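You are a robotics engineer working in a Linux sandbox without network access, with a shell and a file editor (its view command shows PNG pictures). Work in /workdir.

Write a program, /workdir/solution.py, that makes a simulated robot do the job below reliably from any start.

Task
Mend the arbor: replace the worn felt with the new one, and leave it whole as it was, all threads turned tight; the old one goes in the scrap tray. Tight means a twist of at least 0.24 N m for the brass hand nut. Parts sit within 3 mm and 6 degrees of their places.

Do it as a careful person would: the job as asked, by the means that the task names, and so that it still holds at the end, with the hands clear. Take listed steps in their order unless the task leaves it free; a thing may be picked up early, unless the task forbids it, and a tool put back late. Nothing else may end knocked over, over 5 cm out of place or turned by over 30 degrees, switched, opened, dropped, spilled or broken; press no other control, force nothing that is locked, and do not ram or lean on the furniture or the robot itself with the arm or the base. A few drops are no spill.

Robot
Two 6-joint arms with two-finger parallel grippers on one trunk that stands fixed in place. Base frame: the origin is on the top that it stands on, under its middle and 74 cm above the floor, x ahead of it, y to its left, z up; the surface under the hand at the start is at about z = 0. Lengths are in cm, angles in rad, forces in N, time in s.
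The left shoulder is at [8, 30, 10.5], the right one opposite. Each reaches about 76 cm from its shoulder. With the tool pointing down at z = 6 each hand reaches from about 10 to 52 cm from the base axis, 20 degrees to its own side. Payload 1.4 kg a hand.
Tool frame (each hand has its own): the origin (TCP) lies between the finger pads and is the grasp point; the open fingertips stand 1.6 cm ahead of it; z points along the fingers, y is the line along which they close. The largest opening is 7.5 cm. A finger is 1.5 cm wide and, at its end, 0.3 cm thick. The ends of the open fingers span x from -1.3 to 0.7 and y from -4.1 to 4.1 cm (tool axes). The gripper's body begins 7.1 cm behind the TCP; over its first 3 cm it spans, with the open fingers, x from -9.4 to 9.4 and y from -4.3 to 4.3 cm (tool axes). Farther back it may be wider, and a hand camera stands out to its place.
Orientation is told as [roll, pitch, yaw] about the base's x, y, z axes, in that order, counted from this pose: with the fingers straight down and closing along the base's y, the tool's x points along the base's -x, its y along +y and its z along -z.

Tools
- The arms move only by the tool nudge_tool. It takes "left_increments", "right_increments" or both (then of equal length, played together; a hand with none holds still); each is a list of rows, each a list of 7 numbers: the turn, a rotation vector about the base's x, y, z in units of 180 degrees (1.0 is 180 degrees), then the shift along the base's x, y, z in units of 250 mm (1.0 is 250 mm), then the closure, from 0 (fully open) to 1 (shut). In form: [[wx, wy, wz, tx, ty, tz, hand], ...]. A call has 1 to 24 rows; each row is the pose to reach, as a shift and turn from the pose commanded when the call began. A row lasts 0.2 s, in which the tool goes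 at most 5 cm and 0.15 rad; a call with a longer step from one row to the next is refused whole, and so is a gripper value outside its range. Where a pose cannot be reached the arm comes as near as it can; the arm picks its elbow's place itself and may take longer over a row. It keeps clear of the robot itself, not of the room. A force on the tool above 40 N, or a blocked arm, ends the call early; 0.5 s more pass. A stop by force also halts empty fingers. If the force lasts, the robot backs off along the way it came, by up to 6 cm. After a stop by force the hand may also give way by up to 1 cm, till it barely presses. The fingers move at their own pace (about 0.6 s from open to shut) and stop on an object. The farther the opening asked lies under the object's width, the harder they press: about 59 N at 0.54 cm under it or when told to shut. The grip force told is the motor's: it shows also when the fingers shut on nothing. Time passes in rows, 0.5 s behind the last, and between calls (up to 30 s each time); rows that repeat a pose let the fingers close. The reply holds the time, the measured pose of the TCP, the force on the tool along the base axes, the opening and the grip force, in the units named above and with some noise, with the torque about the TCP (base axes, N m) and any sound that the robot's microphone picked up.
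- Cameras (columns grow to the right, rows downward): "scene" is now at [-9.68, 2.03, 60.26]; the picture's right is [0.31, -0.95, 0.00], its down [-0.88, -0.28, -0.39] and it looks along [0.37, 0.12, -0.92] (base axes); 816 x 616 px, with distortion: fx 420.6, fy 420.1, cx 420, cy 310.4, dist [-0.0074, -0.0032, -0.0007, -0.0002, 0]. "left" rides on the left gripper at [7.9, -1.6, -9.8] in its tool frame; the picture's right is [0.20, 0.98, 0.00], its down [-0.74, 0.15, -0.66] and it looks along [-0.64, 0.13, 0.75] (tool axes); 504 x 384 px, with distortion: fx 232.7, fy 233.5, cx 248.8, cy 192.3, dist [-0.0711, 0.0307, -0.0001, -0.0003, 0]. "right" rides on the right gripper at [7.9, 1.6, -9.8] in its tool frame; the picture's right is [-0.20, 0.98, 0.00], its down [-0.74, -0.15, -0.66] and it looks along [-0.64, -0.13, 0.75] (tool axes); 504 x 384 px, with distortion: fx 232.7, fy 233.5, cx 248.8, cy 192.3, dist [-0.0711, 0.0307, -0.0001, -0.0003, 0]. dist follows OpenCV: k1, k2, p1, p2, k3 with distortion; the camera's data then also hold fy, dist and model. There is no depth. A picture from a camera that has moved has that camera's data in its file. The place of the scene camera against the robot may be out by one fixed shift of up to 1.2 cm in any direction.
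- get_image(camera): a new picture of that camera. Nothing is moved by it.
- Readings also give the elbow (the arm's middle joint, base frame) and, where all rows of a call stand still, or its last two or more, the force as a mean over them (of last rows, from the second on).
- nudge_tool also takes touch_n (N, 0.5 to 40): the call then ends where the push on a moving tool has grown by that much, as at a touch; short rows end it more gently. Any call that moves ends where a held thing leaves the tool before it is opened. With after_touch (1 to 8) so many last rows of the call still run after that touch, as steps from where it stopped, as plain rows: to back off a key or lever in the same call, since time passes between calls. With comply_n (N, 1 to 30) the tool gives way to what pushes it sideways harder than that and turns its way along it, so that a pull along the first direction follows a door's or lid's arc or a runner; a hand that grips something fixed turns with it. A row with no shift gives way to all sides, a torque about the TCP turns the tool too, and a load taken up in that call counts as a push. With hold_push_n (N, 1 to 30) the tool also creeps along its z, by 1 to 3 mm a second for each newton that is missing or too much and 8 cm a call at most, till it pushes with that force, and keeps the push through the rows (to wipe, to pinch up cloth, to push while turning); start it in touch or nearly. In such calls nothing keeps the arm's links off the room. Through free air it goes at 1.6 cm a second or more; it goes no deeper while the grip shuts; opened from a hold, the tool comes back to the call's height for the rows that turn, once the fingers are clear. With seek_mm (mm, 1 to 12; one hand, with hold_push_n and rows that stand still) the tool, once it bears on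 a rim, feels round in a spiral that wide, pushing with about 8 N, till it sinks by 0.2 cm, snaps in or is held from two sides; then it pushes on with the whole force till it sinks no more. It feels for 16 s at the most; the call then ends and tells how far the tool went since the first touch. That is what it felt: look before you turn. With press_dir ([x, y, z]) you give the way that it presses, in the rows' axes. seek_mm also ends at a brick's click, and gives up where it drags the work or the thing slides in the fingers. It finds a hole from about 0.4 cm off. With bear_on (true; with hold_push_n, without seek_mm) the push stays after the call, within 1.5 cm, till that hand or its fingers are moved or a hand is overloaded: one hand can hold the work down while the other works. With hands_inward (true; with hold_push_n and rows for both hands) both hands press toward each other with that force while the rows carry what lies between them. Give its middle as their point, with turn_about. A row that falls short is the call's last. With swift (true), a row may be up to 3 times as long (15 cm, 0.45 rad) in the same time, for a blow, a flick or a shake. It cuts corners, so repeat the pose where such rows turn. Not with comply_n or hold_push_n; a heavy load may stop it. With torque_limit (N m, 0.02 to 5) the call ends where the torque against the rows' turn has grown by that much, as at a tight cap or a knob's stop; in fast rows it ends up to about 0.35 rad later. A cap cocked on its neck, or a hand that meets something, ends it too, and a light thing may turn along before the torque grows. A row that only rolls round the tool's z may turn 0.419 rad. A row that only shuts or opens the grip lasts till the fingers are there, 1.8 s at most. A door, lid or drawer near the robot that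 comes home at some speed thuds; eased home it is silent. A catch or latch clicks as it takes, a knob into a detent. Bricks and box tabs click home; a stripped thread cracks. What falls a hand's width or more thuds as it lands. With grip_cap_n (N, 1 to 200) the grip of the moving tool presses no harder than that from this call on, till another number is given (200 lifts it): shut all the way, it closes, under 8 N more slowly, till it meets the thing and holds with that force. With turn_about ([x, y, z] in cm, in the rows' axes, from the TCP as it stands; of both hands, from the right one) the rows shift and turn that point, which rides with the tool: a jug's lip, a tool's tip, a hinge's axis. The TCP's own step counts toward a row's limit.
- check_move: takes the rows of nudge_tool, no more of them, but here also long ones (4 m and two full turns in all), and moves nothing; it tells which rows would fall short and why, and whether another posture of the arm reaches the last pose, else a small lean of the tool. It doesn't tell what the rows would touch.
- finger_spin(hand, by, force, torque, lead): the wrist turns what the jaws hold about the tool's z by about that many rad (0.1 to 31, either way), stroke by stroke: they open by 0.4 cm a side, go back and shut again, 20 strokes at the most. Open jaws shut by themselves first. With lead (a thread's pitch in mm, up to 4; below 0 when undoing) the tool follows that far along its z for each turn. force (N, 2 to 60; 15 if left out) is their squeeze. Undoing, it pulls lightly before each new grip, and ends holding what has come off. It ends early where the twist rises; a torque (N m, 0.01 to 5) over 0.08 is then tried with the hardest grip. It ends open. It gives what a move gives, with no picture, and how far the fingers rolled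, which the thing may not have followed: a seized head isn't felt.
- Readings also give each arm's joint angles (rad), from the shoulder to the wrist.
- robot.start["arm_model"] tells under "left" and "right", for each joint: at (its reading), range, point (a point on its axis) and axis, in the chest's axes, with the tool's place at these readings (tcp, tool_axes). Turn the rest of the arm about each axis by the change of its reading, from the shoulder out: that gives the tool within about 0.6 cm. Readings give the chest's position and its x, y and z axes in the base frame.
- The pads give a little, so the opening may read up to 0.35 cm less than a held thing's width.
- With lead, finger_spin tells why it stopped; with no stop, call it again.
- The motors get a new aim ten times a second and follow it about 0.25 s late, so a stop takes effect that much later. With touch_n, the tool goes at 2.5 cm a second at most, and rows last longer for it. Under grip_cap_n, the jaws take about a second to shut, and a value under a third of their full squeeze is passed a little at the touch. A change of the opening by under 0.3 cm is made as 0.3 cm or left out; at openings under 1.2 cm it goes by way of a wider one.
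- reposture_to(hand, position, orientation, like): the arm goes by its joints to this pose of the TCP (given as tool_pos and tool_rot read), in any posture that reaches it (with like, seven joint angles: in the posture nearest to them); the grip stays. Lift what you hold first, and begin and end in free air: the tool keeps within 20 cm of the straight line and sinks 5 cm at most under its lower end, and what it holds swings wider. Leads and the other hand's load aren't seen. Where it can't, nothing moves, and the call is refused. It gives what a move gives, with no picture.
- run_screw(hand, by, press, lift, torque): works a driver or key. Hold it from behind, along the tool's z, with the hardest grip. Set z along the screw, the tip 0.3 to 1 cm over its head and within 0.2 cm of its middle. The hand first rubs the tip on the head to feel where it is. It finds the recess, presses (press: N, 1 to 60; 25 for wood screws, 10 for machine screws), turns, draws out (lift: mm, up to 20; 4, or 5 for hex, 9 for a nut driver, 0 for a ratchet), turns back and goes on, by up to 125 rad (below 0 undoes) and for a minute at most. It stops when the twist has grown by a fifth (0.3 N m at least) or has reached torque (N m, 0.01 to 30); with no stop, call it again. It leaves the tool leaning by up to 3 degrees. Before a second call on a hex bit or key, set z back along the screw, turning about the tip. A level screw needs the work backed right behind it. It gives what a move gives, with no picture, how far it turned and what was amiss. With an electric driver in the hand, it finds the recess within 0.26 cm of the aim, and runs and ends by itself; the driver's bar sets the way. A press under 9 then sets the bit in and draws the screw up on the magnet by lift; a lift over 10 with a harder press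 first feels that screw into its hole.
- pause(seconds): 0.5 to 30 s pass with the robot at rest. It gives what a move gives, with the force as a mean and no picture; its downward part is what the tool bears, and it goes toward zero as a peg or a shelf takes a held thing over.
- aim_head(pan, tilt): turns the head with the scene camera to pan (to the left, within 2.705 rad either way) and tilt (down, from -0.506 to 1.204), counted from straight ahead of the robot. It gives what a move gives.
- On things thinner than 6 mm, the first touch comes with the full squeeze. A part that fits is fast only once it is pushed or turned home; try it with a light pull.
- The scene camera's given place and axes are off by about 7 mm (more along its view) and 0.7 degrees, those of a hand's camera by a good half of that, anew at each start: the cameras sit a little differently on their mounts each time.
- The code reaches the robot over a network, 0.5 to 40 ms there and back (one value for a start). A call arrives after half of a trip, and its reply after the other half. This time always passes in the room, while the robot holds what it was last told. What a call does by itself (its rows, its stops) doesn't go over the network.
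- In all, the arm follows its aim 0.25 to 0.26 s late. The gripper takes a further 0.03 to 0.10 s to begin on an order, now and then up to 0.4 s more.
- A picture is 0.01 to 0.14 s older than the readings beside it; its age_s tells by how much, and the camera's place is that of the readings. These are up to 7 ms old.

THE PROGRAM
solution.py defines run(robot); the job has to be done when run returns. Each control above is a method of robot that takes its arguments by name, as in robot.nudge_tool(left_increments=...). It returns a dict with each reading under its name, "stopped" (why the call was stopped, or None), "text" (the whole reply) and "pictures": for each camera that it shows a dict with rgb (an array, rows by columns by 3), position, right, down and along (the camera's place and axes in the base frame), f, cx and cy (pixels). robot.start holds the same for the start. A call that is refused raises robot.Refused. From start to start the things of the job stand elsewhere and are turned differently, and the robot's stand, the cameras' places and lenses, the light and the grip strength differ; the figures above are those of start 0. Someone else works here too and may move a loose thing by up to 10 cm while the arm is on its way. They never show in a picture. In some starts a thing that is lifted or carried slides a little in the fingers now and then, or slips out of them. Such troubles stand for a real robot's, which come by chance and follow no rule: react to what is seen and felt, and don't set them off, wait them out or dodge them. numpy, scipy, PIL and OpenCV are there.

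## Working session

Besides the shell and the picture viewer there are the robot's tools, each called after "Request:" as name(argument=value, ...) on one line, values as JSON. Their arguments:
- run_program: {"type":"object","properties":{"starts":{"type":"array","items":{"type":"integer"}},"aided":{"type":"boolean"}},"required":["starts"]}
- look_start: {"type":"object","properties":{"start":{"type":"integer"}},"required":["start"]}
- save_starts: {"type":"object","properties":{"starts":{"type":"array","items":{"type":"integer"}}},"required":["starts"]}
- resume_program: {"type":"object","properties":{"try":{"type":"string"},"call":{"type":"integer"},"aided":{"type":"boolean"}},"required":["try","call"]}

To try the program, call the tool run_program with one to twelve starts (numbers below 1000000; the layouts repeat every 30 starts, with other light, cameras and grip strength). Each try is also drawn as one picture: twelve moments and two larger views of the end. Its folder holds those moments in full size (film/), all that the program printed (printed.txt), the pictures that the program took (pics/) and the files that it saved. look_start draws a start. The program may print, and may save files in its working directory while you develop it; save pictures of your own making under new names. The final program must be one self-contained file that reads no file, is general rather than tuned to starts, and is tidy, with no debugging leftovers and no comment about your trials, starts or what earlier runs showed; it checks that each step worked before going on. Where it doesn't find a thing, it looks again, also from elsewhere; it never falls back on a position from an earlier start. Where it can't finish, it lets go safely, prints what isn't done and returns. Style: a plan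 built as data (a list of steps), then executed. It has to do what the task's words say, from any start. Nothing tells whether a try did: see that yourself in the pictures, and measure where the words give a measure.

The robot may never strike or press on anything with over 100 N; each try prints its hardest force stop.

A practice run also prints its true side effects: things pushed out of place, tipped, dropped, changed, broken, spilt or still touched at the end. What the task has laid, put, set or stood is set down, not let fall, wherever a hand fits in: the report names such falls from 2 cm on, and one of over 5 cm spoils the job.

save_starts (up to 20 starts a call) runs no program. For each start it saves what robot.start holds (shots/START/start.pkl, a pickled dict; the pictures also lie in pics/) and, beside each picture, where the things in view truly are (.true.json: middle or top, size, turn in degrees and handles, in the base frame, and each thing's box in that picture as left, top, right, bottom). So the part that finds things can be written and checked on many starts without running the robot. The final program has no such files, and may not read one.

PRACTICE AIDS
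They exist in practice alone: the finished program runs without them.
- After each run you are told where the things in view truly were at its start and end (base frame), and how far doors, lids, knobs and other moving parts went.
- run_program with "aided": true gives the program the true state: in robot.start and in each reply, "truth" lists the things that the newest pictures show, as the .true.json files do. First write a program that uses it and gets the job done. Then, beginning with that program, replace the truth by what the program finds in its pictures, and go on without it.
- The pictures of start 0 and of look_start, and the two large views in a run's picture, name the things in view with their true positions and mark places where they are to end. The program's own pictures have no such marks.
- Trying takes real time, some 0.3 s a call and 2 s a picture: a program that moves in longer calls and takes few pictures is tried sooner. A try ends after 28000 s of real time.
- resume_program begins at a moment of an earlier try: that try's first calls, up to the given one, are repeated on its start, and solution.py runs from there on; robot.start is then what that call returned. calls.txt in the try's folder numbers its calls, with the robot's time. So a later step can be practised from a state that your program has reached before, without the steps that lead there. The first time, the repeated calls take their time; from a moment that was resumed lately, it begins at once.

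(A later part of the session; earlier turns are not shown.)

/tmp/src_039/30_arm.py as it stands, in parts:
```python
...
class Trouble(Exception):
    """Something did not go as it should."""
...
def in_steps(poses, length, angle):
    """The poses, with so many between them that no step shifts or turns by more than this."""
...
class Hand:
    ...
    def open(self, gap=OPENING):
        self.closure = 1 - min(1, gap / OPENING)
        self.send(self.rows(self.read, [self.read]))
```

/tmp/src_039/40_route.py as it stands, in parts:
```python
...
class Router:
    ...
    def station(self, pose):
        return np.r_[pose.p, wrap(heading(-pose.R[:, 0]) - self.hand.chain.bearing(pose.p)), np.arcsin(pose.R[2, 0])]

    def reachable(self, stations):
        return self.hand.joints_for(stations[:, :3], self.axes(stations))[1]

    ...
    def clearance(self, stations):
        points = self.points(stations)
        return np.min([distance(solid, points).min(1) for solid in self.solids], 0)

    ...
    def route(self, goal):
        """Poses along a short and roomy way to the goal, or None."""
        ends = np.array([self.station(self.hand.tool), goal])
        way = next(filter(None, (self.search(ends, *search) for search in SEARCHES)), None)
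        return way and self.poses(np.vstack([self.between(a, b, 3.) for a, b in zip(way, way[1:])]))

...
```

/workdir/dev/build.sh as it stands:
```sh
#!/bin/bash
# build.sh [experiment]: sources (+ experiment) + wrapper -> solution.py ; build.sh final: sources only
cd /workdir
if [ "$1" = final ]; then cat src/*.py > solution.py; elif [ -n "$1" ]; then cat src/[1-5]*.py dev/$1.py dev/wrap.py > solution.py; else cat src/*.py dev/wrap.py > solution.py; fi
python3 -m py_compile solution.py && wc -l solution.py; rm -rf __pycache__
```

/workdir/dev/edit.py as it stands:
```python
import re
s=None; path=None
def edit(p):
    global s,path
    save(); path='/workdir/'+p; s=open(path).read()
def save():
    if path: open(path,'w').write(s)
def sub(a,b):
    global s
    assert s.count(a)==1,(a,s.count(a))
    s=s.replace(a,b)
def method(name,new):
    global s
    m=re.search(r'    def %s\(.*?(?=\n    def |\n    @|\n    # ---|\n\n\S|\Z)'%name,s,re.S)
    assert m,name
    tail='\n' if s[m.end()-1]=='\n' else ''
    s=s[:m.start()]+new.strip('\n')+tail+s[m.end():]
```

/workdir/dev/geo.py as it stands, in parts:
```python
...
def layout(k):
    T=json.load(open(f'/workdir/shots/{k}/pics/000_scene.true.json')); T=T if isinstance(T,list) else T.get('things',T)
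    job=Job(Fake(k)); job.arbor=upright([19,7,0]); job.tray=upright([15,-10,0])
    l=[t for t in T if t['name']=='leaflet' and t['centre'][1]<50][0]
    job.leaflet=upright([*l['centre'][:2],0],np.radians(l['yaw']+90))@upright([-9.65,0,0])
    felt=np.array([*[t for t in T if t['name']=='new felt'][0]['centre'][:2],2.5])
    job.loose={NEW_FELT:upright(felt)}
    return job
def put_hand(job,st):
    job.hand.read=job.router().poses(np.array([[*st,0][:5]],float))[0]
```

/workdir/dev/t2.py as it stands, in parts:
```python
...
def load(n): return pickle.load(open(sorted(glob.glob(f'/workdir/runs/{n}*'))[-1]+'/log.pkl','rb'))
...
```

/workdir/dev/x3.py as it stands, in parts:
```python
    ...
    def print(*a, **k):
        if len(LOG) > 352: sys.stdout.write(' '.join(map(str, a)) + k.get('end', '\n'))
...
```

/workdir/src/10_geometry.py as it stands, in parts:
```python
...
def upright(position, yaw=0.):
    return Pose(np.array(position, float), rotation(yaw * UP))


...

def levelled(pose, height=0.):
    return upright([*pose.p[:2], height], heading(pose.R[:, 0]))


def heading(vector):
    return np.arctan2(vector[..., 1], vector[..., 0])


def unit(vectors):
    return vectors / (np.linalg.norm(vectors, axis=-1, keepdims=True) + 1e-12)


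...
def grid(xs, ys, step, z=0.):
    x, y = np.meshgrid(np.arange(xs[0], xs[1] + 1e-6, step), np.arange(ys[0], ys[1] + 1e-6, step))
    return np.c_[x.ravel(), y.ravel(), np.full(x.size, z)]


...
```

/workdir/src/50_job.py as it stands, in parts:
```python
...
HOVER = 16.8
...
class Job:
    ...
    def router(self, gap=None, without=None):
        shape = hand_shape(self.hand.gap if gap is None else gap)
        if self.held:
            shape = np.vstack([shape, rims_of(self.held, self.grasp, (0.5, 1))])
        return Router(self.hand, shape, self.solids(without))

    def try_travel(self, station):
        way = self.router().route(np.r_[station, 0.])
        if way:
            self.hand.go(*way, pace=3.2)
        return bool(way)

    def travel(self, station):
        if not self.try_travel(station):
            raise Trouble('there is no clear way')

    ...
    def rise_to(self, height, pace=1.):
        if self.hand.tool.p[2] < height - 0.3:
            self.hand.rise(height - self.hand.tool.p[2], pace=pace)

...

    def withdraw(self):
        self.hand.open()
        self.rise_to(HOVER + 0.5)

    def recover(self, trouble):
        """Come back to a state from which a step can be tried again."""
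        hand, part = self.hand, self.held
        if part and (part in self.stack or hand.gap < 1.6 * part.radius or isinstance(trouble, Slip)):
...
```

```bash
cd /workdir; ls runs/040_start20; cat runs/040_start20/printed.txt; grep -l "slipped" runs/0[23]*/printed.txt runs/04*/printed.txt | wc -l; ls -d runs/0[34]* | wc -l; for f in runs/03[4-9]*/printed.txt runs/04*/printed.txt; do echo "$f: $(grep -v '^calls' $f | tr '\n' '|' | cut -c1-200)"; done
```

```text
calls.txt
film
film.png
log.pkl
pics
printed.txt
solution.py
trace.txt
screw the nut down: the part slipped out of the fingers
The arbor is mended.
calls 362 real 656 cpu 24 troubles ['TROUBLE in pick_up the part slipped out of the fingers [(0.57, 160), (0.15, 75), (0.13, 10']
10
65
runs/034_start11/printed.txt: undo -0.97 -0.77 12 Fz 0 nut 127.0 twists 6|
runs/034_start12/printed.txt: undo -1.01 -0.8 11 Fz 0 nut 134.0 twists 7|
runs/034_start15/printed.txt: undo -1.06 -0.88 8 Fz -2 nut 120.0 twists 7|
runs/034_start16/printed.txt: undo -0.97 -0.75 12 Fz 2 nut 142.0 twists 4|
runs/034_start18/printed.txt: undo -0.68 -0.12 6 Fz 1 nut 140.0 twists 7|
runs/034_start19/printed.txt: undo -0.85 -0.6 11 Fz 0 nut 127.0 twists 5|
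runs/035_start11/printed.txt: undo -0.97 -0.54 9 Fz 1 nut -161.0 twists 4|
runs/035_start12/printed.txt: undo -1.01 -0.84 11 Fz 2 nut 133.0 twists 8|
runs/035_start15/printed.txt: undo -0.54 -0.3 8 Fz 1 nut 180.0 twists 3|
runs/035_start16/printed.txt: undo -0.88 -0.64 7 Fz -0 nut -161.0 twists 3|
runs/035_start18/printed.txt: undo -0.7 -0.53 7 Fz 0 nut 165.0 twists 3|
runs/035_start19/printed.txt: undo -0.24 -0.08 8 Fz 2 nut 160.0 twists 6|
runs/035_start20/printed.txt: undo -1.1 -0.9 11 Fz 1 nut 159.0 twists 6|
runs/035_start21/printed.txt: undo -1.01 -0.85 9 Fz 1 nut 168.0 twists 9|
runs/036_start11/printed.txt: The arbor is mended.|undo -0.35 -0.11 5 Fz 3 nut 175.0 twists 8|
runs/036_start12/printed.txt: The arbor is mended.|undo -1.13 -0.81 9 Fz -0 nut 163.0 twists 4|
runs/036_start13/printed.txt: put the new felt on the spindle: the hand cannot get down there|put the new felt on the spindle: the hand cannot get down there|put the new felt on the spindle: the hand cannot get down there|put the 
runs/036_start14/printed.txt: The arbor is mended.|undo -1.0 -0.14 12 Fz 1 nut -143.0 twists 6|
runs/036_start15/printed.txt: The arbor is mended.|undo -0.26 -0.11 12 Fz 1 nut -132.0 twists 6|
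runs/036_start16/printed.txt: The arbor is mended.|undo -0.58 -0.37 6 Fz 0 nut 52.0 twists 4|
runs/036_start17/printed.txt: put the new felt on the spindle: there is no clear way|put the new felt on the spindle: there is no clear way|put the new felt on the spindle: there is no clear way|put the new felt on the spindle: th
runs/036_start18/printed.txt: The arbor is mended.|undo -1.03 -0.78 10 Fz 2 nut 165.0 twists 9|
runs/036_start19/printed.txt: put the new felt on the spindle: the hand cannot get down there|put the new felt on the spindle: the hand cannot get down there|put the new felt on the spindle: the hand cannot get down there|put the 
runs/036_start2/printed.txt: take off the flange and lay it aside: the steel flange is not where it should be|put the flange back: the steel flange is not where it should be|put the flange back: the steel flange is not where it s
runs/036_start5/printed.txt: put the flange back: the steel flange is not where it should be|put the flange back: the steel flange is not where it should be|put the flange back: the steel flange is not where it should be|put the 
runs/036_start6/printed.txt: The arbor is mended.|undo -1.07 -0.89 9 Fz -1 nut -168.0 twists 5|
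runs/037_start13/printed.txt: put the new felt on the spindle: the arm was stopped (stopped in row 2 (left hand): the force on the tool passed its limit at 46 N (the readings are from after the stop); the commanded pose is now the
runs/037_start14/printed.txt: put the new felt on the spindle: the part slipped out of the fingers|The arbor is mended.|undo -0.33 -0.14 8 Fz 3 nut -93.0 twists 4|
runs/037_start17/printed.txt: put the worn felt in the scrap tray: the part slipped out of the fingers|put the worn felt in the scrap tray: the worn felt is not where it should be|put the worn felt in the scrap tray: the worn felt
runs/037_start19/printed.txt: The arbor is mended.|undo -0.89 -0.64 12 Fz 0 nut 165.0 twists 5|
runs/037_start2/printed.txt: The arbor is mended.|undo -0.97 -0.75 11 Fz 1 nut 162.0 twists 3|
runs/037_start20/printed.txt: put the flange back: the steel flange is not where it should be|put the flange back: the part slipped out of the fingers|put the flange back: the fingers did not close on the steel flange|put the flan
runs/037_start21/printed.txt: put the new felt on the spindle: the new felt is not where it should be|The arbor is mended.|undo -0.88 -0.67 12 Fz -0 nut -126.0 twists 6|
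runs/037_start22/printed.txt: put the new felt on the spindle: the hand cannot get down there|put the new felt on the spindle: the hand cannot get down there|put the new felt on the spindle: the hand cannot get down there|put the 
runs/037_start23/printed.txt: put the flange back: the steel flange is not where it should be|put the flange back: the hand cannot get down there|put the flange back: the hand cannot get down there|put the flange back: the hand ca
runs/037_start25/printed.txt: The arbor is mended.|undo -1.06 -0.88 9 Fz 0 nut -155.0 twists 10|
runs/037_start28/printed.txt: The arbor is mended.|undo -0.99 -0.82 11 Fz 0 nut -161.0 twists 5|
runs/037_start5/printed.txt: The arbor is mended.|undo -1.0 -0.83 9 Fz 0 nut -155.0 twists 4|
runs/038_start22/printed.txt: 
runs/039_start13/printed.txt: The arbor is mended.|
runs/039_start17/printed.txt: screw the nut down: the part slipped out of the fingers|screw the nut down: the thread has not taken|screw the nut down: the thread has not taken|screw the nut down: the thread has not taken|screw the
runs/039_start19/printed.txt: The arbor is mended.|
runs/039_start20/printed.txt: unscrew the nut and lay it aside: the part slipped out of the fingers|put the flange back: the hand cannot get down there|put the flange back: the hand cannot get down there|put the flange back: the h
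runs/039_start22/printed.txt: put the flange back: the hand cannot get down there|put the flange back: the hand cannot get down there|put the flange back: the hand cannot get down there|put the flange back: the hand cannot get dow
runs/039_start23/printed.txt: The arbor is mended.|
runs/039_start24/printed.txt: The arbor is mended.|
runs/039_start26/printed.txt: The arbor is mended.|
runs/039_start27/printed.txt: The arbor is mended.|
runs/039_start29/printed.txt: The arbor is mended.|
runs/039_start3/printed.txt: put the new felt on the spindle: the new felt is not where it should be|The arbor is mended.|
runs/039_start8/printed.txt: The arbor is mended.|
runs/040_start17/printed.txt: The arbor is mended.|
runs/040_start20/printed.txt: screw the nut down: the part slipped out of the fingers|The arbor is mended.|
runs/040_start22/printed.txt: put the flange back: the steel flange is not where it should be|The arbor is mended.|
runs/041_start20/printed.txt: unscrew the nut and lay it aside: the part slipped out of the fingers|unscrew the nut and lay it aside: the brass hand nut lies slanted in the fingers|unscrew the nut and lay it aside: the brass hand 
runs/042_start20/printed.txt: unscrew the nut and lay it aside: the part slipped out of the fingers|unscrew the nut and lay it aside: the brass hand nut lies slanted in the fingers|unscrew the nut and lay it aside: the brass hand 
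```

```bash
cd /workdir; cp -r src /tmp/src_042; dev/build.sh final; grep -c RESUME solution.py
```

```text
1579 solution.py
0
```

Request:
run_program(starts=[0,1])

```text
start 0: the program ran to its end; ended at 630 s after 345 calls; force stops 0; side effects: none; picture: runs/043_start0/film.png
truly, at the start (base frame, cm): new felt middle [18.1, 21.3, 1.3], turned -82.0 degrees; steel flange middle [19.0, 7.0, 11.5], turned -90.0 degrees; brass hand nut middle [19.0, 7.0, 12.9], turned -90.0 degrees; worn felt middle [19.0, 7.0, 9.7], turned -90.0 degrees; tray top [15.0, -10.0, 0.4], turned -90.0 degrees; leaflet middle [38.0, -5.1, 13.3], turned -81.0 degrees; dial gauge middle [23.0, 50.0, 6.2], turned -90.0 degrees; scrap tray middle [15.0, -10.0, 1.5], turned -90.0 degrees; gauge holder middle [23.0, 50.0, 2.4], turned -90.0 degrees; black clamp knob middle [9.0, 45.0, 1.1], turned 90.0 degrees; leaflet middle [41.9, 68.0, 13.3], turned -90.0 degrees; blue gauge arm middle [10.4, 53.0, 1.2], turned -86.0 degrees
truly, at the end (base frame, cm): new felt middle [19.0, 7.0, 9.6], turned -160.0 degrees; steel flange middle [19.0, 7.0, 11.4], turned -72.0 degrees; brass hand nut middle [19.0, 7.0, 12.9], turned 160.0 degrees; worn felt middle [15.3, -9.9, 1.7], turned -107.0 degrees; tray top [15.0, -10.0, 0.4], turned -90.0 degrees; leaflet middle [38.0, -5.1, 13.3], turned -81.0 degrees; scrap tray middle [15.0, -10.0, 1.5], turned -90.0 degrees; black clamp knob middle [9.0, 45.0, 1.1], turned 90.0 degrees
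The arbor is mended.

start 1: the program ran to its end; ended at 649 s after 431 calls; force stops 0; side effects: none; picture: runs/043_start1/film.png
truly, at the start (base frame, cm): new felt middle [16.3, 22.6, 1.3], turned 7.0 degrees; steel flange middle [19.0, 7.0, 11.5], turned -90.0 degrees; brass hand nut middle [19.0, 7.0, 12.9], turned -90.0 degrees; worn felt middle [19.0, 7.0, 9.7], turned -90.0 degrees; tray top [15.0, -10.0, 0.4], turned -90.0 degrees; dial gauge middle [23.0, 50.0, 6.2], turned -90.0 degrees; gauge holder middle [23.0, 50.0, 2.4], turned -90.0 degrees; leaflet middle [43.0, -1.9, 13.3], turned -83.0 degrees; scrap tray middle [15.0, -10.0, 1.5], turned -90.0 degrees; black clamp knob middle [9.0, 45.0, 1.1], turned 90.0 degrees; leaflet middle [41.9, 68.0, 13.3], turned -90.0 degrees; blue gauge arm middle [10.4, 53.0, 1.2], turned -86.0 degrees; granite gauge stand middle [18.0, 68.0, 9.1], turned -90.0 degrees
truly, at the end (base frame, cm): new felt middle [19.0, 7.0, 9.6], turned -56.0 degrees; steel flange middle [19.0, 7.0, 11.4], turned -86.0 degrees; brass hand nut middle [19.0, 7.0, 12.9], turned 161.0 degrees; worn felt middle [15.3, -9.9, 1.7], turned -107.0 degrees; tray top [15.0, -10.0, 0.4], turned -90.0 degrees; scrap tray middle [15.0, -10.0, 1.5], turned -90.0 degrees; leaflet middle [43.0, -1.9, 13.3], turned -83.0 degrees; black clamp knob middle [9.0, 45.0, 1.1], turned 90.0 degrees
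The arbor is mended.
```

View /workdir/runs/043_start0/film.png

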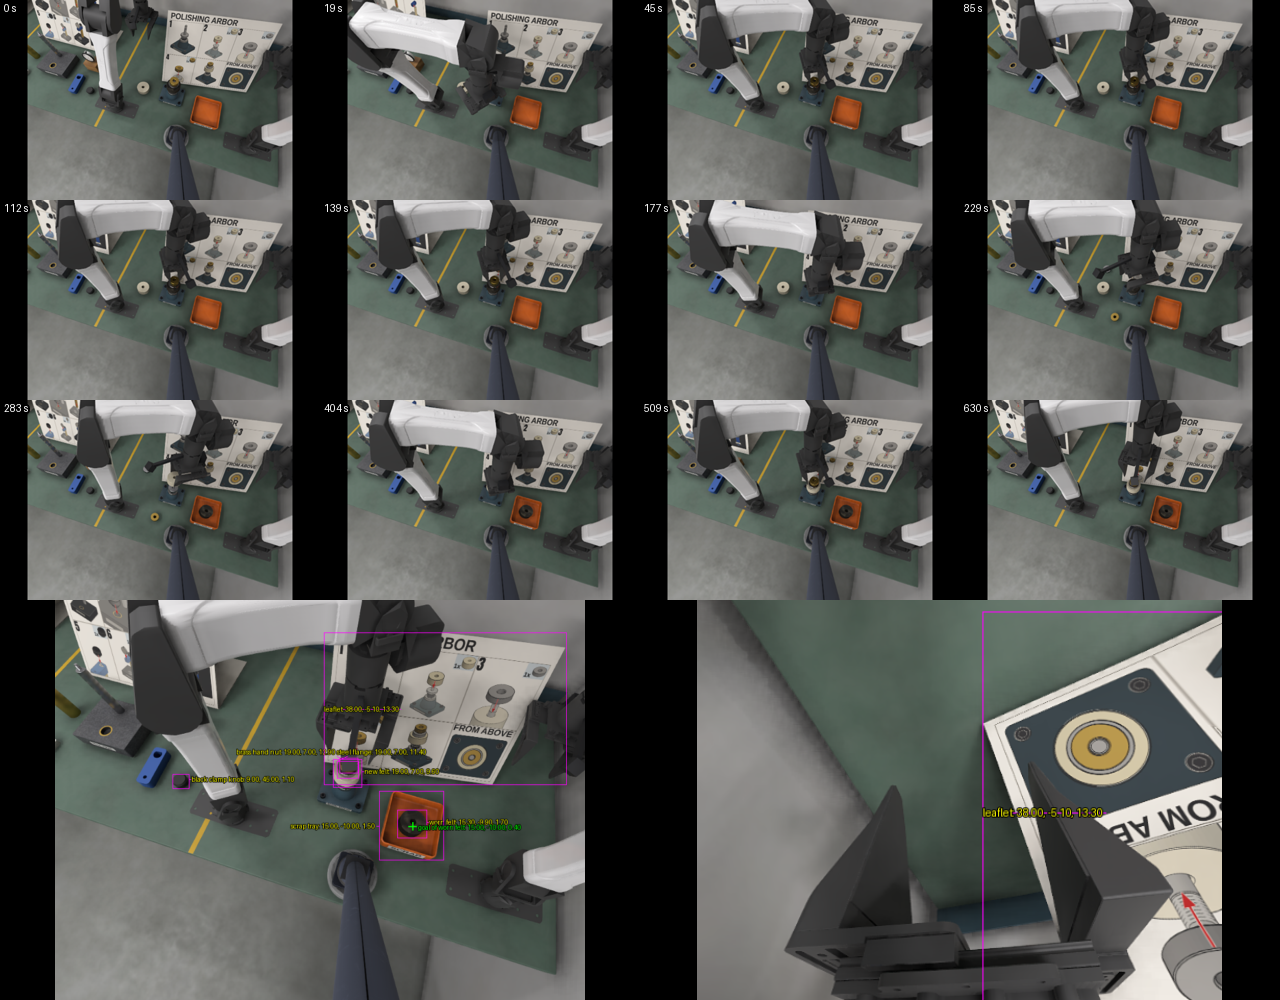

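```bash
cd /workdir; cat runs/043_start0/printed.txt; python3 - <<'E'
import json
print(open('/workdir/shots/0/pics/000_scene.true.json').read()[:3000]) if __import__('os').path.exists('/workdir/shots/0/pics/000_scene.true.json') else print(__import__('os').listdir('/workdir/shots/0'))
E
```

```text
The arbor is mended.
{"time_s": 0.0, "things": [{"name": "new felt", "centre": [18.1, 21.3, 1.3], "size": [5.8, 5.8, 2.5], "yaw": -82.0, "tilt": 0, "foot_top_z": [0.0, 2.5], "box": [337, 252, 376, 291]}, {"name": "steel flange", "centre": [19.0, 7.0, 11.5], "size": [4.2, 4.2, 1.1], "yaw": -90.0, "tilt": 0, "foot_top_z": [10.9, 12.0], "box": [434, 248, 467, 274]}, {"name": "brass hand nut", "centre": [19.0, 7.0, 12.9], "size": [3.6, 3.6, 1.9], "yaw": -90.0, "tilt": 0, "foot_top_z": [12.0, 13.9], "box": [438, 237, 466, 266]}, {"name": "worn felt", "centre": [19.0, 7.0, 9.7], "size": [5.8, 5.8, 2.5], "yaw": -90.0, "tilt": 0, "foot_top_z": [8.4, 10.9], "box": [428, 245, 472, 288]}, {"name": "tray", "top": [15.0, -10.0, 0.4], "size": [11.4, 12.4], "yaw": -90.0}, {"name": "leaflet", "centre": [38.0, -5.1, 13.3], "size": [42.0, 19.3, 26.5], "yaw": -81.0, "tilt": 0, "foot_top_z": [0.0, 26.5], "box": [414, 31, 787, 284]}, {"name": "dial gauge", "centre": [23.0, 50.0, 6.2], "size": [5.6, 1.9, 10.7], "yaw": -90.0, "tilt": 0, "foot_top_z": [0.8, 11.5], "box": [167, 156, 208, 191]}, {"name": "scrap tray", "centre": [15.0, -10.0, 1.5], "size": [12.0, 13.0, 3.0], "yaw": -90.0, "tilt": 0, "foot_top_z": [0.0, 3.0], "box": [499, 294, 598, 400]}, {"name": "gauge holder", "centre": [23.0, 50.0, 2.4], "size": [7.0, 6.0, 4.8], "yaw": -90.0, "tilt": 0, "foot_top_z": [0.0, 4.8], "box": [172, 173, 221, 224]}, {"name": "black clamp knob", "centre": [9.0, 45.0, 1.1], "size": [3.4, 3.4, 2.2], "yaw": 90.0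, "tilt": 0, "foot_top_z": [0.0, 2.2], "box": [181, 268, 206, 290]}, {"name": "leaflet", "centre": [41.9, 68.0, 13.3], "size": [42.0, 19.3, 26.5], "yaw": -90.0, "tilt": 0, "foot_top_z": [0.0, 26.5], "box": [9, -10, 296, 158]}, {"name": "blue gauge arm", "centre": [10.4, 53.0, 1.2], "size": [3.4, 10.0, 2.4], "yaw": -86.0, "tilt": 0, "foot_top_z": [0.0, 2.4], "box": [125, 227, 179, 289]}]}
```

```bash
cd /workdir; cat /tmp/g.py; sed -n 1,60p dev/geo.py; python3 - <<'E'
import pickle
for k in range(30):
    s=pickle.load(open(f'/workdir/shots/{k}/start.pkl','rb'))
    import json
    t=json.load(open(f'/workdir/shots/{k}/pics/000_scene.true.json'))['things']
    print(k,s['left_tool_pos'],s['right_tool_pos'],[(x['centre'][:2],x['yaw']) for x in t if x['name'] in('leaflet','new felt') and x['centre'][1]<45])
E
```

```text
exec(open('/workdir/dev/geo.py').read())
for k in map(int,sys.argv[1:]):
    job=layout(k); out=[]; hand=job.hand; t0=time.time()
    def go(*way,**kw):
        R=job.router(); st=np.array([R.station(p) for p in in_steps([hand.tool,*way],.7,.1)]); room=R.clearance(st)
        hand.read=way[-1]; out.append('(%.1f)'%room.min())
    hand.go=go
    def hold(part): job.held,job.grasp,hand.gap=part,grasp_of(part),2*part.radius
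    try:
        for part in (NUT,FLANGE):
            del job.stack[part]; put_hand(job,[19,7,HOVER,0]); hold(part)
            places, room = job.free_places(); merit = np.minimum(room, 7) - 0.3 * apart(places, job.arbor.p); best = np.argsort(-merit)[:120:3]
            p=job.come_over(places[best],0.,merit[best]); job.loose[part]=upright(p+part.height*UP); job.held=None; hand.gap=7.5
            out.append('%s room %.1f'%(p[:2],room[apart(places,p).argmin()])); job.travel([19,7,HOVER,0])
        job.stack={}; hold(WORN_FELT); job.come_over([job.tray.p],TRAY_FLOOR); job.held=None
        for part in (NEW_FELT,FLANGE,NUT):
            hand.gap=min(7.5,2*part.radius+1.7); st,d=job.come_to_pick(part); out.append('%s r%.1f l%.2f d%.1f %.1f'%(part.name[:3],st[3],st[4],d,job.router(without=part).clearance(st[None])[0]))
            del job.loose[part]; hold(part); job.travel([19,7,HOVER+.3,0]); job.held=None; job.stack[part]=part.seat+part.height
    except Trouble as e: out.append('FAIL %s'%e)
    print(k,*out,'%.0fs'%(time.time()-t0),flush=True)
# offline geometry: a Job with true places
import glob,pickle,json,sys,time,numpy as np
for f in sorted(glob.glob('/workdir/src/*.py')): exec(compile(open(f).read(),f,'exec'))
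np.set_printoptions(precision=2,suppress=True,linewidth=220)
class Fake:
    def __init__(s,k): s.start=pickle.load(open(f'/workdir/shots/{k}/start.pkl','rb'))
    def check_move(s,**k): return {'text':''}
def layout(k):
    T=json.load(open(f'/workdir/shots/{k}/pics/000_scene.true.json')); T=T if isinstance(T,list) else T.get('things',T)
    job=Job(Fake(k)); job.arbor=upright([19,7,0]); job.tray=upright([15,-10,0])
    l=[t for t in T if t['name']=='leaflet' and t['centre'][1]<50][0]
    job.leaflet=upright([*l['centre'][:2],0],np.radians(l['yaw']+90))@upright([-9.65,0,0])
    felt=np.array([*[t for t in T if t['name']=='new felt'][0]['centre'][:2],2.5])
    job.loose={NEW_FELT:upright(felt)}
    return job
def put_hand(job,st):
    job.hand.read=job.router().poses(np.array([[*st,0][:5]],float))[0]
0 [39.79, 29.68, 11.83] [30.61, -29.79, 12.49] [([18.1, 21.3], -82.0), ([38.0, -5.1], -81.0)]
1 [39.59, 29.69, 11.78] [39.83, -29.86, 12.3] [([16.3, 22.6], 7.0), ([43.0, -1.9], -83.0)]
2 [30.59, 29.7, 12.76] [39.75, -29.72, 12.49] [([25.6, 18.8], -44.0), ([45.6, 4.5], -90.0)]
3 [30.35, 29.72, 14.51] [39.8, -29.73, 12.04] [([13.0, 14.7], 17.0), ([45.7, 3.1], -90.0)]
4 [39.67, 29.72, 11.76] [39.52, -29.7, 12.23] [([19.2, 21.1], 13.0), ([40.4, 1.3], -100.0)]
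5 [30.75, 29.71, 11.69] [39.79, -29.72, 12.04] [([24.2, 28.2], 32.0), ([40.3, 3.7], -93.0)]
6 [30.6, 29.71, 12.0] [39.74, -29.73, 12.2] [([26.2, 25.4], -79.0), ([45.1, 4.1], -86.0)]
7 [30.59, 29.73, 12.29] [39.78, -29.72, 12.04] [([26.5, 2.5], 17.0), ([44.1, 16.0], -89.0)]
8 [29.28, 37.55, 11.84] [39.8, -29.75, 12.0] [([11.8, 13.5], -159.0), ([41.5, 5.6], -82.0)]
9 [30.54, 29.71, 12.83] [39.77, -29.72, 12.02] [([23.9, 21.9], 114.0), ([42.4, 17.3], -83.0)]
10 [39.84, 29.69, 10.6] [39.83, -29.67, 11.87] [([22.2, 28.3], -115.0), ([38.7, 0.5], -89.0)]
11 [30.63, 29.73, 12.15] [39.82, -29.69, 12.5] [([18.7, 18.3], 60.0), ([45.0, 14.6], -82.0)]
12 [30.54, 29.77, 12.92] [39.72, -29.67, 12.17] [([26.2, -0.5], -84.0), ([45.6, 6.7], -94.0)]
13 [30.58, 29.78, 12.55] [39.75, -29.68, 12.05] [([10.9, 8.8], 133.0), ([40.4, 2.6], -96.0)]
14 [39.85, 29.94, 12.79] [39.83, -29.67, 12.11] [([9.5, 15.0], -42.0), ([37.5, 4.6], -78.0)]
15 [30.62, 29.73, 12.0] [39.76, -29.67, 12.08] [([24.6, 24.1], 174.0), ([45.0, 10.8], -98.0)]
16 [30.44, 29.71, 14.17] [39.89, -29.73, 12.71] [([20.2, 22.0], 122.0), ([45.4, 15.7], -72.0)]
17 [39.79, 29.68, 12.39] [39.76, -29.93, 12.76] [([22.9, 29.7], 160.0), ([37.7, -2.5], -80.0)]
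18 [30.81, 29.73, 14.94] [39.69, -29.74, 12.12] [([17.6, 19.5], 21.0), ([43.7, 18.0], -76.0)]
19 [39.73, 29.71, 11.49] [39.81, -29.71, 12.17] [([2.6, 10.6], -62.0), ([34.1, -0.9], -88.0)]
20 [30.52, 29.73, 13.45] [39.8, -29.74, 12.09] [([9.9, 10.1], 120.0), ([42.3, 9.7], -86.0)]
21 [39.72, 29.99, 11.09] [39.76, -29.7, 12.07] [([8.8, 10.5], 45.0), ([39.0, 3.4], -82.0)]
22 [30.56, 29.7, 12.74] [39.74, -29.72, 12.11] [([1.0, 15.0], -156.0), ([45.2, 15.1], -94.0)]
23 [39.93, 29.69, 14.67] [39.78, -29.74, 12.04] [([19.3, 20.7], 142.0), ([45.1, 16.5], -110.0)]
24 [39.69, 29.68, 11.71] [39.81, -29.69, 12.38] [([28.4, 18.0], 111.0), ([44.2, -1.3], -90.0)]
25 [39.74, 29.68, 10.36] [30.71, -29.75, 12.75] [([16.8, 24.5], -33.0), ([35.6, -0.9], -96.0)]
26 [30.6, 29.73, 12.52] [39.77, -29.76, 12.1] [([18.9, 23.4], -143.0), ([38.4, 3.8], -99.0)]
27 [30.58, 29.75, 12.2] [39.81, -29.73, 12.05] [([10.1, 12.6], 11.0), ([45.2, 5.1], -89.0)]
28 [39.84, 30.06, 11.84] [39.75, -29.72, 12.15] [([16.2, 18.3], -88.0), ([38.0, 2.7], -89.0)]
29 [30.65, 29.67, 11.48] [39.76, -29.71, 12.06] [([10.0, 12.0], 170.0), ([41.5, 10.4], -94.0)]
```

```bash
cd /workdir; python3 - <<'E'
exec(open('dev/edit.py').read())
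edit('src/50_job.py')
method('withdraw','''
    def withdraw(self):
        self.hand.open()
        self.rise_to(HOVER + 0.5)
        if not any(self.try_travel([*(self.shoulder + [ahead, 0, 0])[:2], HOVER, 0]) for ahead in (21, 18, 25)):
            raise Trouble('there is no clear way')
''')
edit('src/10_geometry.py')
sub("def levelled(pose, height=0.):\n    return upright([*pose.p[:2], height], heading(pose.R[:, 0]))","def levelled(pose):\n    return upright([*pose.p[:2], 0], heading(pose.R[:, 0]))")
save()
E
cat > /tmp/w.py <<'E'
exec(open('/workdir/dev/geo.py').read())
for k in range(30):
    job=layout(k); job.loose={}; hand=job.hand; out=[]
    def go(*way,**kw):
        R=job.router(); st=np.array([R.station(p) for p in in_steps([hand.tool,*way],.7,.1)]); room=R.clearance(st)
        hand.read=way[-1]; out.append('(%.1f %.1f %s)'%(room.min(),room[-1],way[-1].p))
    hand.go=go; hand.open=lambda *a:None
    for roll in (1.2,-1):
        put_hand(job,[19,7,HOVER+.5,roll]); job.withdraw()
    print(k,*out)
E
python3 /tmp/w.py; sed -i 's/^DROPS, DROP_RATE = .*/DROPS, DROP_RATE = 2, 0.014/' dev/wrap.py; dev/build.sh
```

```text
0 (1.8 7.3 [26.99 30.   16.8 ]) (1.9 7.3 [26.99 30.   16.8 ])
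1 (1.8 6.4 [26.99 30.01 16.8 ]) (1.9 6.4 [26.99 30.01 16.8 ])
2 (1.8 7.9 [27.01 30.   16.8 ]) (1.9 7.9 [27.01 30.   16.8 ])
3 (1.8 7.9 [26.99 30.   16.8 ]) (1.9 7.9 [26.99 30.   16.8 ])
4 (1.8 7.9 [27.01 30.01 16.8 ]) (1.9 7.9 [27.01 30.01 16.8 ])
5 (1.8 5.5 [26.99 29.98 16.8 ]) (1.9 5.5 [26.99 29.98 16.8 ])
6 (1.8 7.5 [27.  30.  16.8]) (1.9 7.5 [27.  30.  16.8])
7 (1.8 7.7 [26.97 29.99 16.8 ]) (1.9 7.7 [26.97 29.99 16.8 ])
8 (1.8 3.1 [27.   29.99 16.8 ]) (1.9 3.1 [27.   29.99 16.8 ])
9 (1.8 4.3 [27.   29.99 16.8 ]) (1.9 4.3 [27.   29.99 16.8 ])
10 (1.8 3.4 [27.   30.03 16.8 ]) (1.9 3.4 [27.   30.03 16.8 ])
11 (1.8 6.2 [26.99 29.99 16.8 ]) (1.9 6.2 [26.99 29.99 16.8 ])
12 (1.8 7.9 [27.   29.99 16.8 ]) (1.9 7.9 [27.   29.99 16.8 ])
13 (1.8 6.6 [27.  30.  16.8]) (1.9 6.6 [27.  30.  16.8])
14 (-0.7 -0.7 [27.   29.98 16.8 ]) (-0.7 -0.7 [27.   29.98 16.8 ])
15 (1.8 7.9 [26.99 30.   16.8 ]) (1.9 7.9 [26.99 30.   16.8 ])
16 (1.8 3.2 [27.01 30.   16.8 ]) (1.9 3.2 [27.01 30.   16.8 ])
17 (1.8 4.7 [27.01 30.   16.8 ]) (1.9 4.7 [27.01 30.   16.8 ])
18 (1.8 3.5 [27.   29.99 16.8 ]) (1.9 3.5 [27.   29.99 16.8 ])
19 (1.8 3.1 [27.01 29.99 16.8 ]) (1.9 3.1 [27.01 29.99 16.8 ])
20 (1.8 5.1 [26.98 30.01 16.8 ]) (1.9 5.1 [26.98 30.01 16.8 ])
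21 (0.9 0.9 [27.01 30.01 16.8 ]) (0.9 0.9 [27.01 30.01 16.8 ])
22 (1.8 7.9 [27.   30.02 16.8 ]) (1.9 7.9 [27.   30.02 16.8 ])
23 (1.8 7.9 [26.99 30.   16.8 ]) (1.9 7.9 [26.99 30.   16.8 ])
24 (1.8 7.9 [27.  30.  16.8]) (1.9 7.9 [27.  30.  16.8])
25 (1.8 4.2 [26.98 30.   16.8 ]) (1.9 4.2 [26.98 30.   16.8 ])
26 (1.8 5.6 [27.  30.  16.8]) (1.9 5.6 [27.  30.  16.8])
27 (1.8 7.9 [27.01 29.99 16.8 ]) (1.9 7.9 [27.01 29.99 16.8 ])
28 (1.8 2.2 [27.   29.98 16.8 ]) (1.9 2.2 [27.   29.98 16.8 ])
29 (1.8 6.5 [26.99 30.02 16.8 ]) (1.9 6.5 [26.99 30.02 16.8 ])
1687 solution.py
```

```bash
cd /workdir; python3 - <<'E'
exec(open('dev/edit.py').read())
edit('src/50_job.py')
method('withdraw','''
    def withdraw(self):
        """Take the hand to the roomiest place in front of its shoulder."""
        self.hand.open()
        self.rise_to(HOVER + 0.5)
        places, router = self.shoulder + grid((14, 22), (-10, 0), 2, HOVER), self.router()
        stations = np.pad(places, ((0, 0), (0, 2)))
        self.travel(max(stations[router.reachable(stations)], key=lambda station: router.clearance(station[None]))[:4])
''')
sub('''    def try_travel(self, station):
        way = self.router().route(np.r_[station, 0.])
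''','''    def try_travel(self, station, room=1.):
        router, goal = self.router(), np.r_[station, 0.]
        way = router.clearance(goal[None]) > room and router.route(goal)
''')
sub("        if not self.try_travel(station):\n","        if not self.try_travel(station, -0.5):\n")
save()
E
python3 /tmp/w.py | cut -c1-40 | paste - - - ; cat > /tmp/w2.py <<'E'
exec(open('/workdir/dev/geo.py').read())
for k in range(30):
    job=layout(k); hand=job.hand
    hand.gap=7.5
    R=job.router(); st=np.array([[19,7,HOVER,r,0] for r in (-1.6,-1.4,0,1.2,1.4,1.6)]+[[*(job.arbor.p + 4 * unit(job.shoulder - job.arbor.p))[:2], HOVER, 0,0]])
    print(k,R.clearance(st))
E
python3 /tmp/w2.py | paste - -
```

```text
0 (1.8 7.2 [27.99 30.   16.8 ]) (1.8 7.2	1 (1.8 6.9 [25.99 30.01 16.8 ]) (1.8 6.9	2 (1.8 8.5 [28.01 28.   16.8 ]) (1.8 8.5
3 (1.8 8.7 [27.99 28.   16.8 ]) (1.8 8.7	4 (1.8 7.8 [26.01 24.01 16.8 ]) (1.8 7.8	5 (1.8 6.7 [25.99 27.98 16.8 ]) (1.8 6.7
6 (1.8 7.4 [26.  24.  16.8]) (1.8 7.4 [2	7 (1.8 7.4 [25.97 23.99 16.8 ]) (1.8 7.4	8 (1.8 5.8 [20.   21.99 16.8 ]) (1.7 5.8
9 (1.8 6.6 [24.   21.99 16.8 ]) (1.8 6.6	10 (1.8 5.8 [20.   22.03 16.8 ]) (1.7 5.	11 (1.8 7.1 [25.99 19.99 16.8 ]) (1.8 7.
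12 (1.8 9.2 [28.   25.99 16.8 ]) (1.8 9.	13 (1.8 7.3 [26.  26.  16.8]) (1.8 7.3 [	14 (1.8 4.6 [20.   27.98 16.8 ]) (1.8 4.
15 (1.8 9.3 [27.99 26.   16.8 ]) (1.8 9.	16 (1.8 6.6 [24.01 22.   16.8 ]) (1.8 6.	17 (1.8 5.8 [20.01 24.   16.8 ]) (1.7 5.
18 (1.8 6.6 [24.   21.99 16.8 ]) (1.8 6.	19 (1.8 5.6 [20.01 29.99 16.8 ]) (1.8 5.	20 (1.8 6.6 [23.98 20.01 16.8 ]) (1.8 6.
21 (1.8 5.8 [20.01 26.01 16.8 ]) (1.7 5.	22 (1.8 8.7 [28.   28.02 16.8 ]) (1.8 8.	23 (1.8 9.1 [27.99 26.   16.8 ]) (1.8 9.
24 (1.8 8.4 [26.  22.  16.8]) (1.8 8.4 [	25 (1.8 5.8 [19.98 22.   16.8 ]) (1.7 5.	26 (1.8 6.7 [26.  28.  16.8]) (1.8 6.7 [
27 (1.8 8.0 [26.01 21.99 16.8 ]) (1.8 8.	28 (1.8 5.8 [20.   21.98 16.8 ]) (1.7 5.	29 (1.8 7.0 [25.99 28.02 16.8 ]) (1.8 7.
0 [1.93 1.93 1.93 1.93 1.93 1.93 2.74]	1 [1.93 1.93 1.93 1.93 1.93 1.93 2.74]
2 [1.93 1.93 1.93 1.93 1.93 1.93 2.74]	3 [1.93 1.93 1.93 1.93 1.93 1.93 2.74]
4 [1.93 1.93 1.93 1.93 1.93 1.93 2.74]	5 [1.93 1.93 1.93 1.93 1.93 1.93 2.74]
6 [1.93 1.93 1.93 1.93 1.93 1.93 2.74]	7 [1.93 1.93 1.93 1.93 1.93 1.93 2.74]
8 [1.93 1.93 1.93 1.93 1.93 1.93 2.74]	9 [1.93 1.93 1.93 1.93 1.93 1.93 2.74]
10 [1.93 1.93 1.93 1.93 1.93 1.93 2.74]	11 [1.93 1.93 1.93 1.93 1.93 1.93 2.74]
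12 [1.93 1.93 1.93 1.93 1.93 1.93 2.74]	13 [1.93 1.93 1.93 1.93 1.93 1.93 2.74]
14 [1.93 1.93 1.93 1.93 1.93 1.93 2.74]	15 [1.93 1.93 1.93 1.93 1.93 1.93 2.74]
16 [1.93 1.93 1.93 1.93 1.93 1.93 2.74]	17 [1.93 1.93 1.93 1.93 1.93 1.93 2.74]
18 [1.93 1.93 1.93 1.93 1.93 1.93 2.74]	19 [1.93 1.93 1.93 1.93 1.93 1.93 2.74]
20 [1.93 1.93 1.93 1.93 1.93 1.93 2.74]	21 [1.93 1.93 1.93 1.93 1.93 1.93 2.74]
22 [1.93 1.93 1.93 1.93 1.93 1.93 2.74]	23 [1.93 1.93 1.93 1.93 1.93 1.93 2.74]
24 [1.93 1.93 1.93 1.93 1.93 1.93 2.74]	25 [1.93 1.93 1.93 1.93 1.93 1.93 2.74]
26 [1.93 1.93 1.93 1.93 1.93 1.93 2.74]	27 [1.93 1.93 1.93 1.93 1.93 1.93 2.74]
28 [1.93 1.93 1.93 1.93 1.93 1.93 2.74]	29 [1.93 1.93 1.93 1.93 1.93 1.93 2.74]
```

```bash
cd /workdir; python3 - <<'E'
exec(open('dev/edit.py').read())
edit('src/50_job.py')
sub("router.clearance(goal[None]) > room and router.route(goal)","router.clearance(goal[None])[0] > room and router.route(goal)")
sub("self.try_travel(station, -0.5)","self.try_travel(station, room=0.)")
save()
E
dev/build.sh; grep -n "^DROPS\|^RESUME" solution.py
```

```text
1690 solution.py
1591:RESUME = None
1593:DROPS, DROP_RATE = 2, 0.014
```

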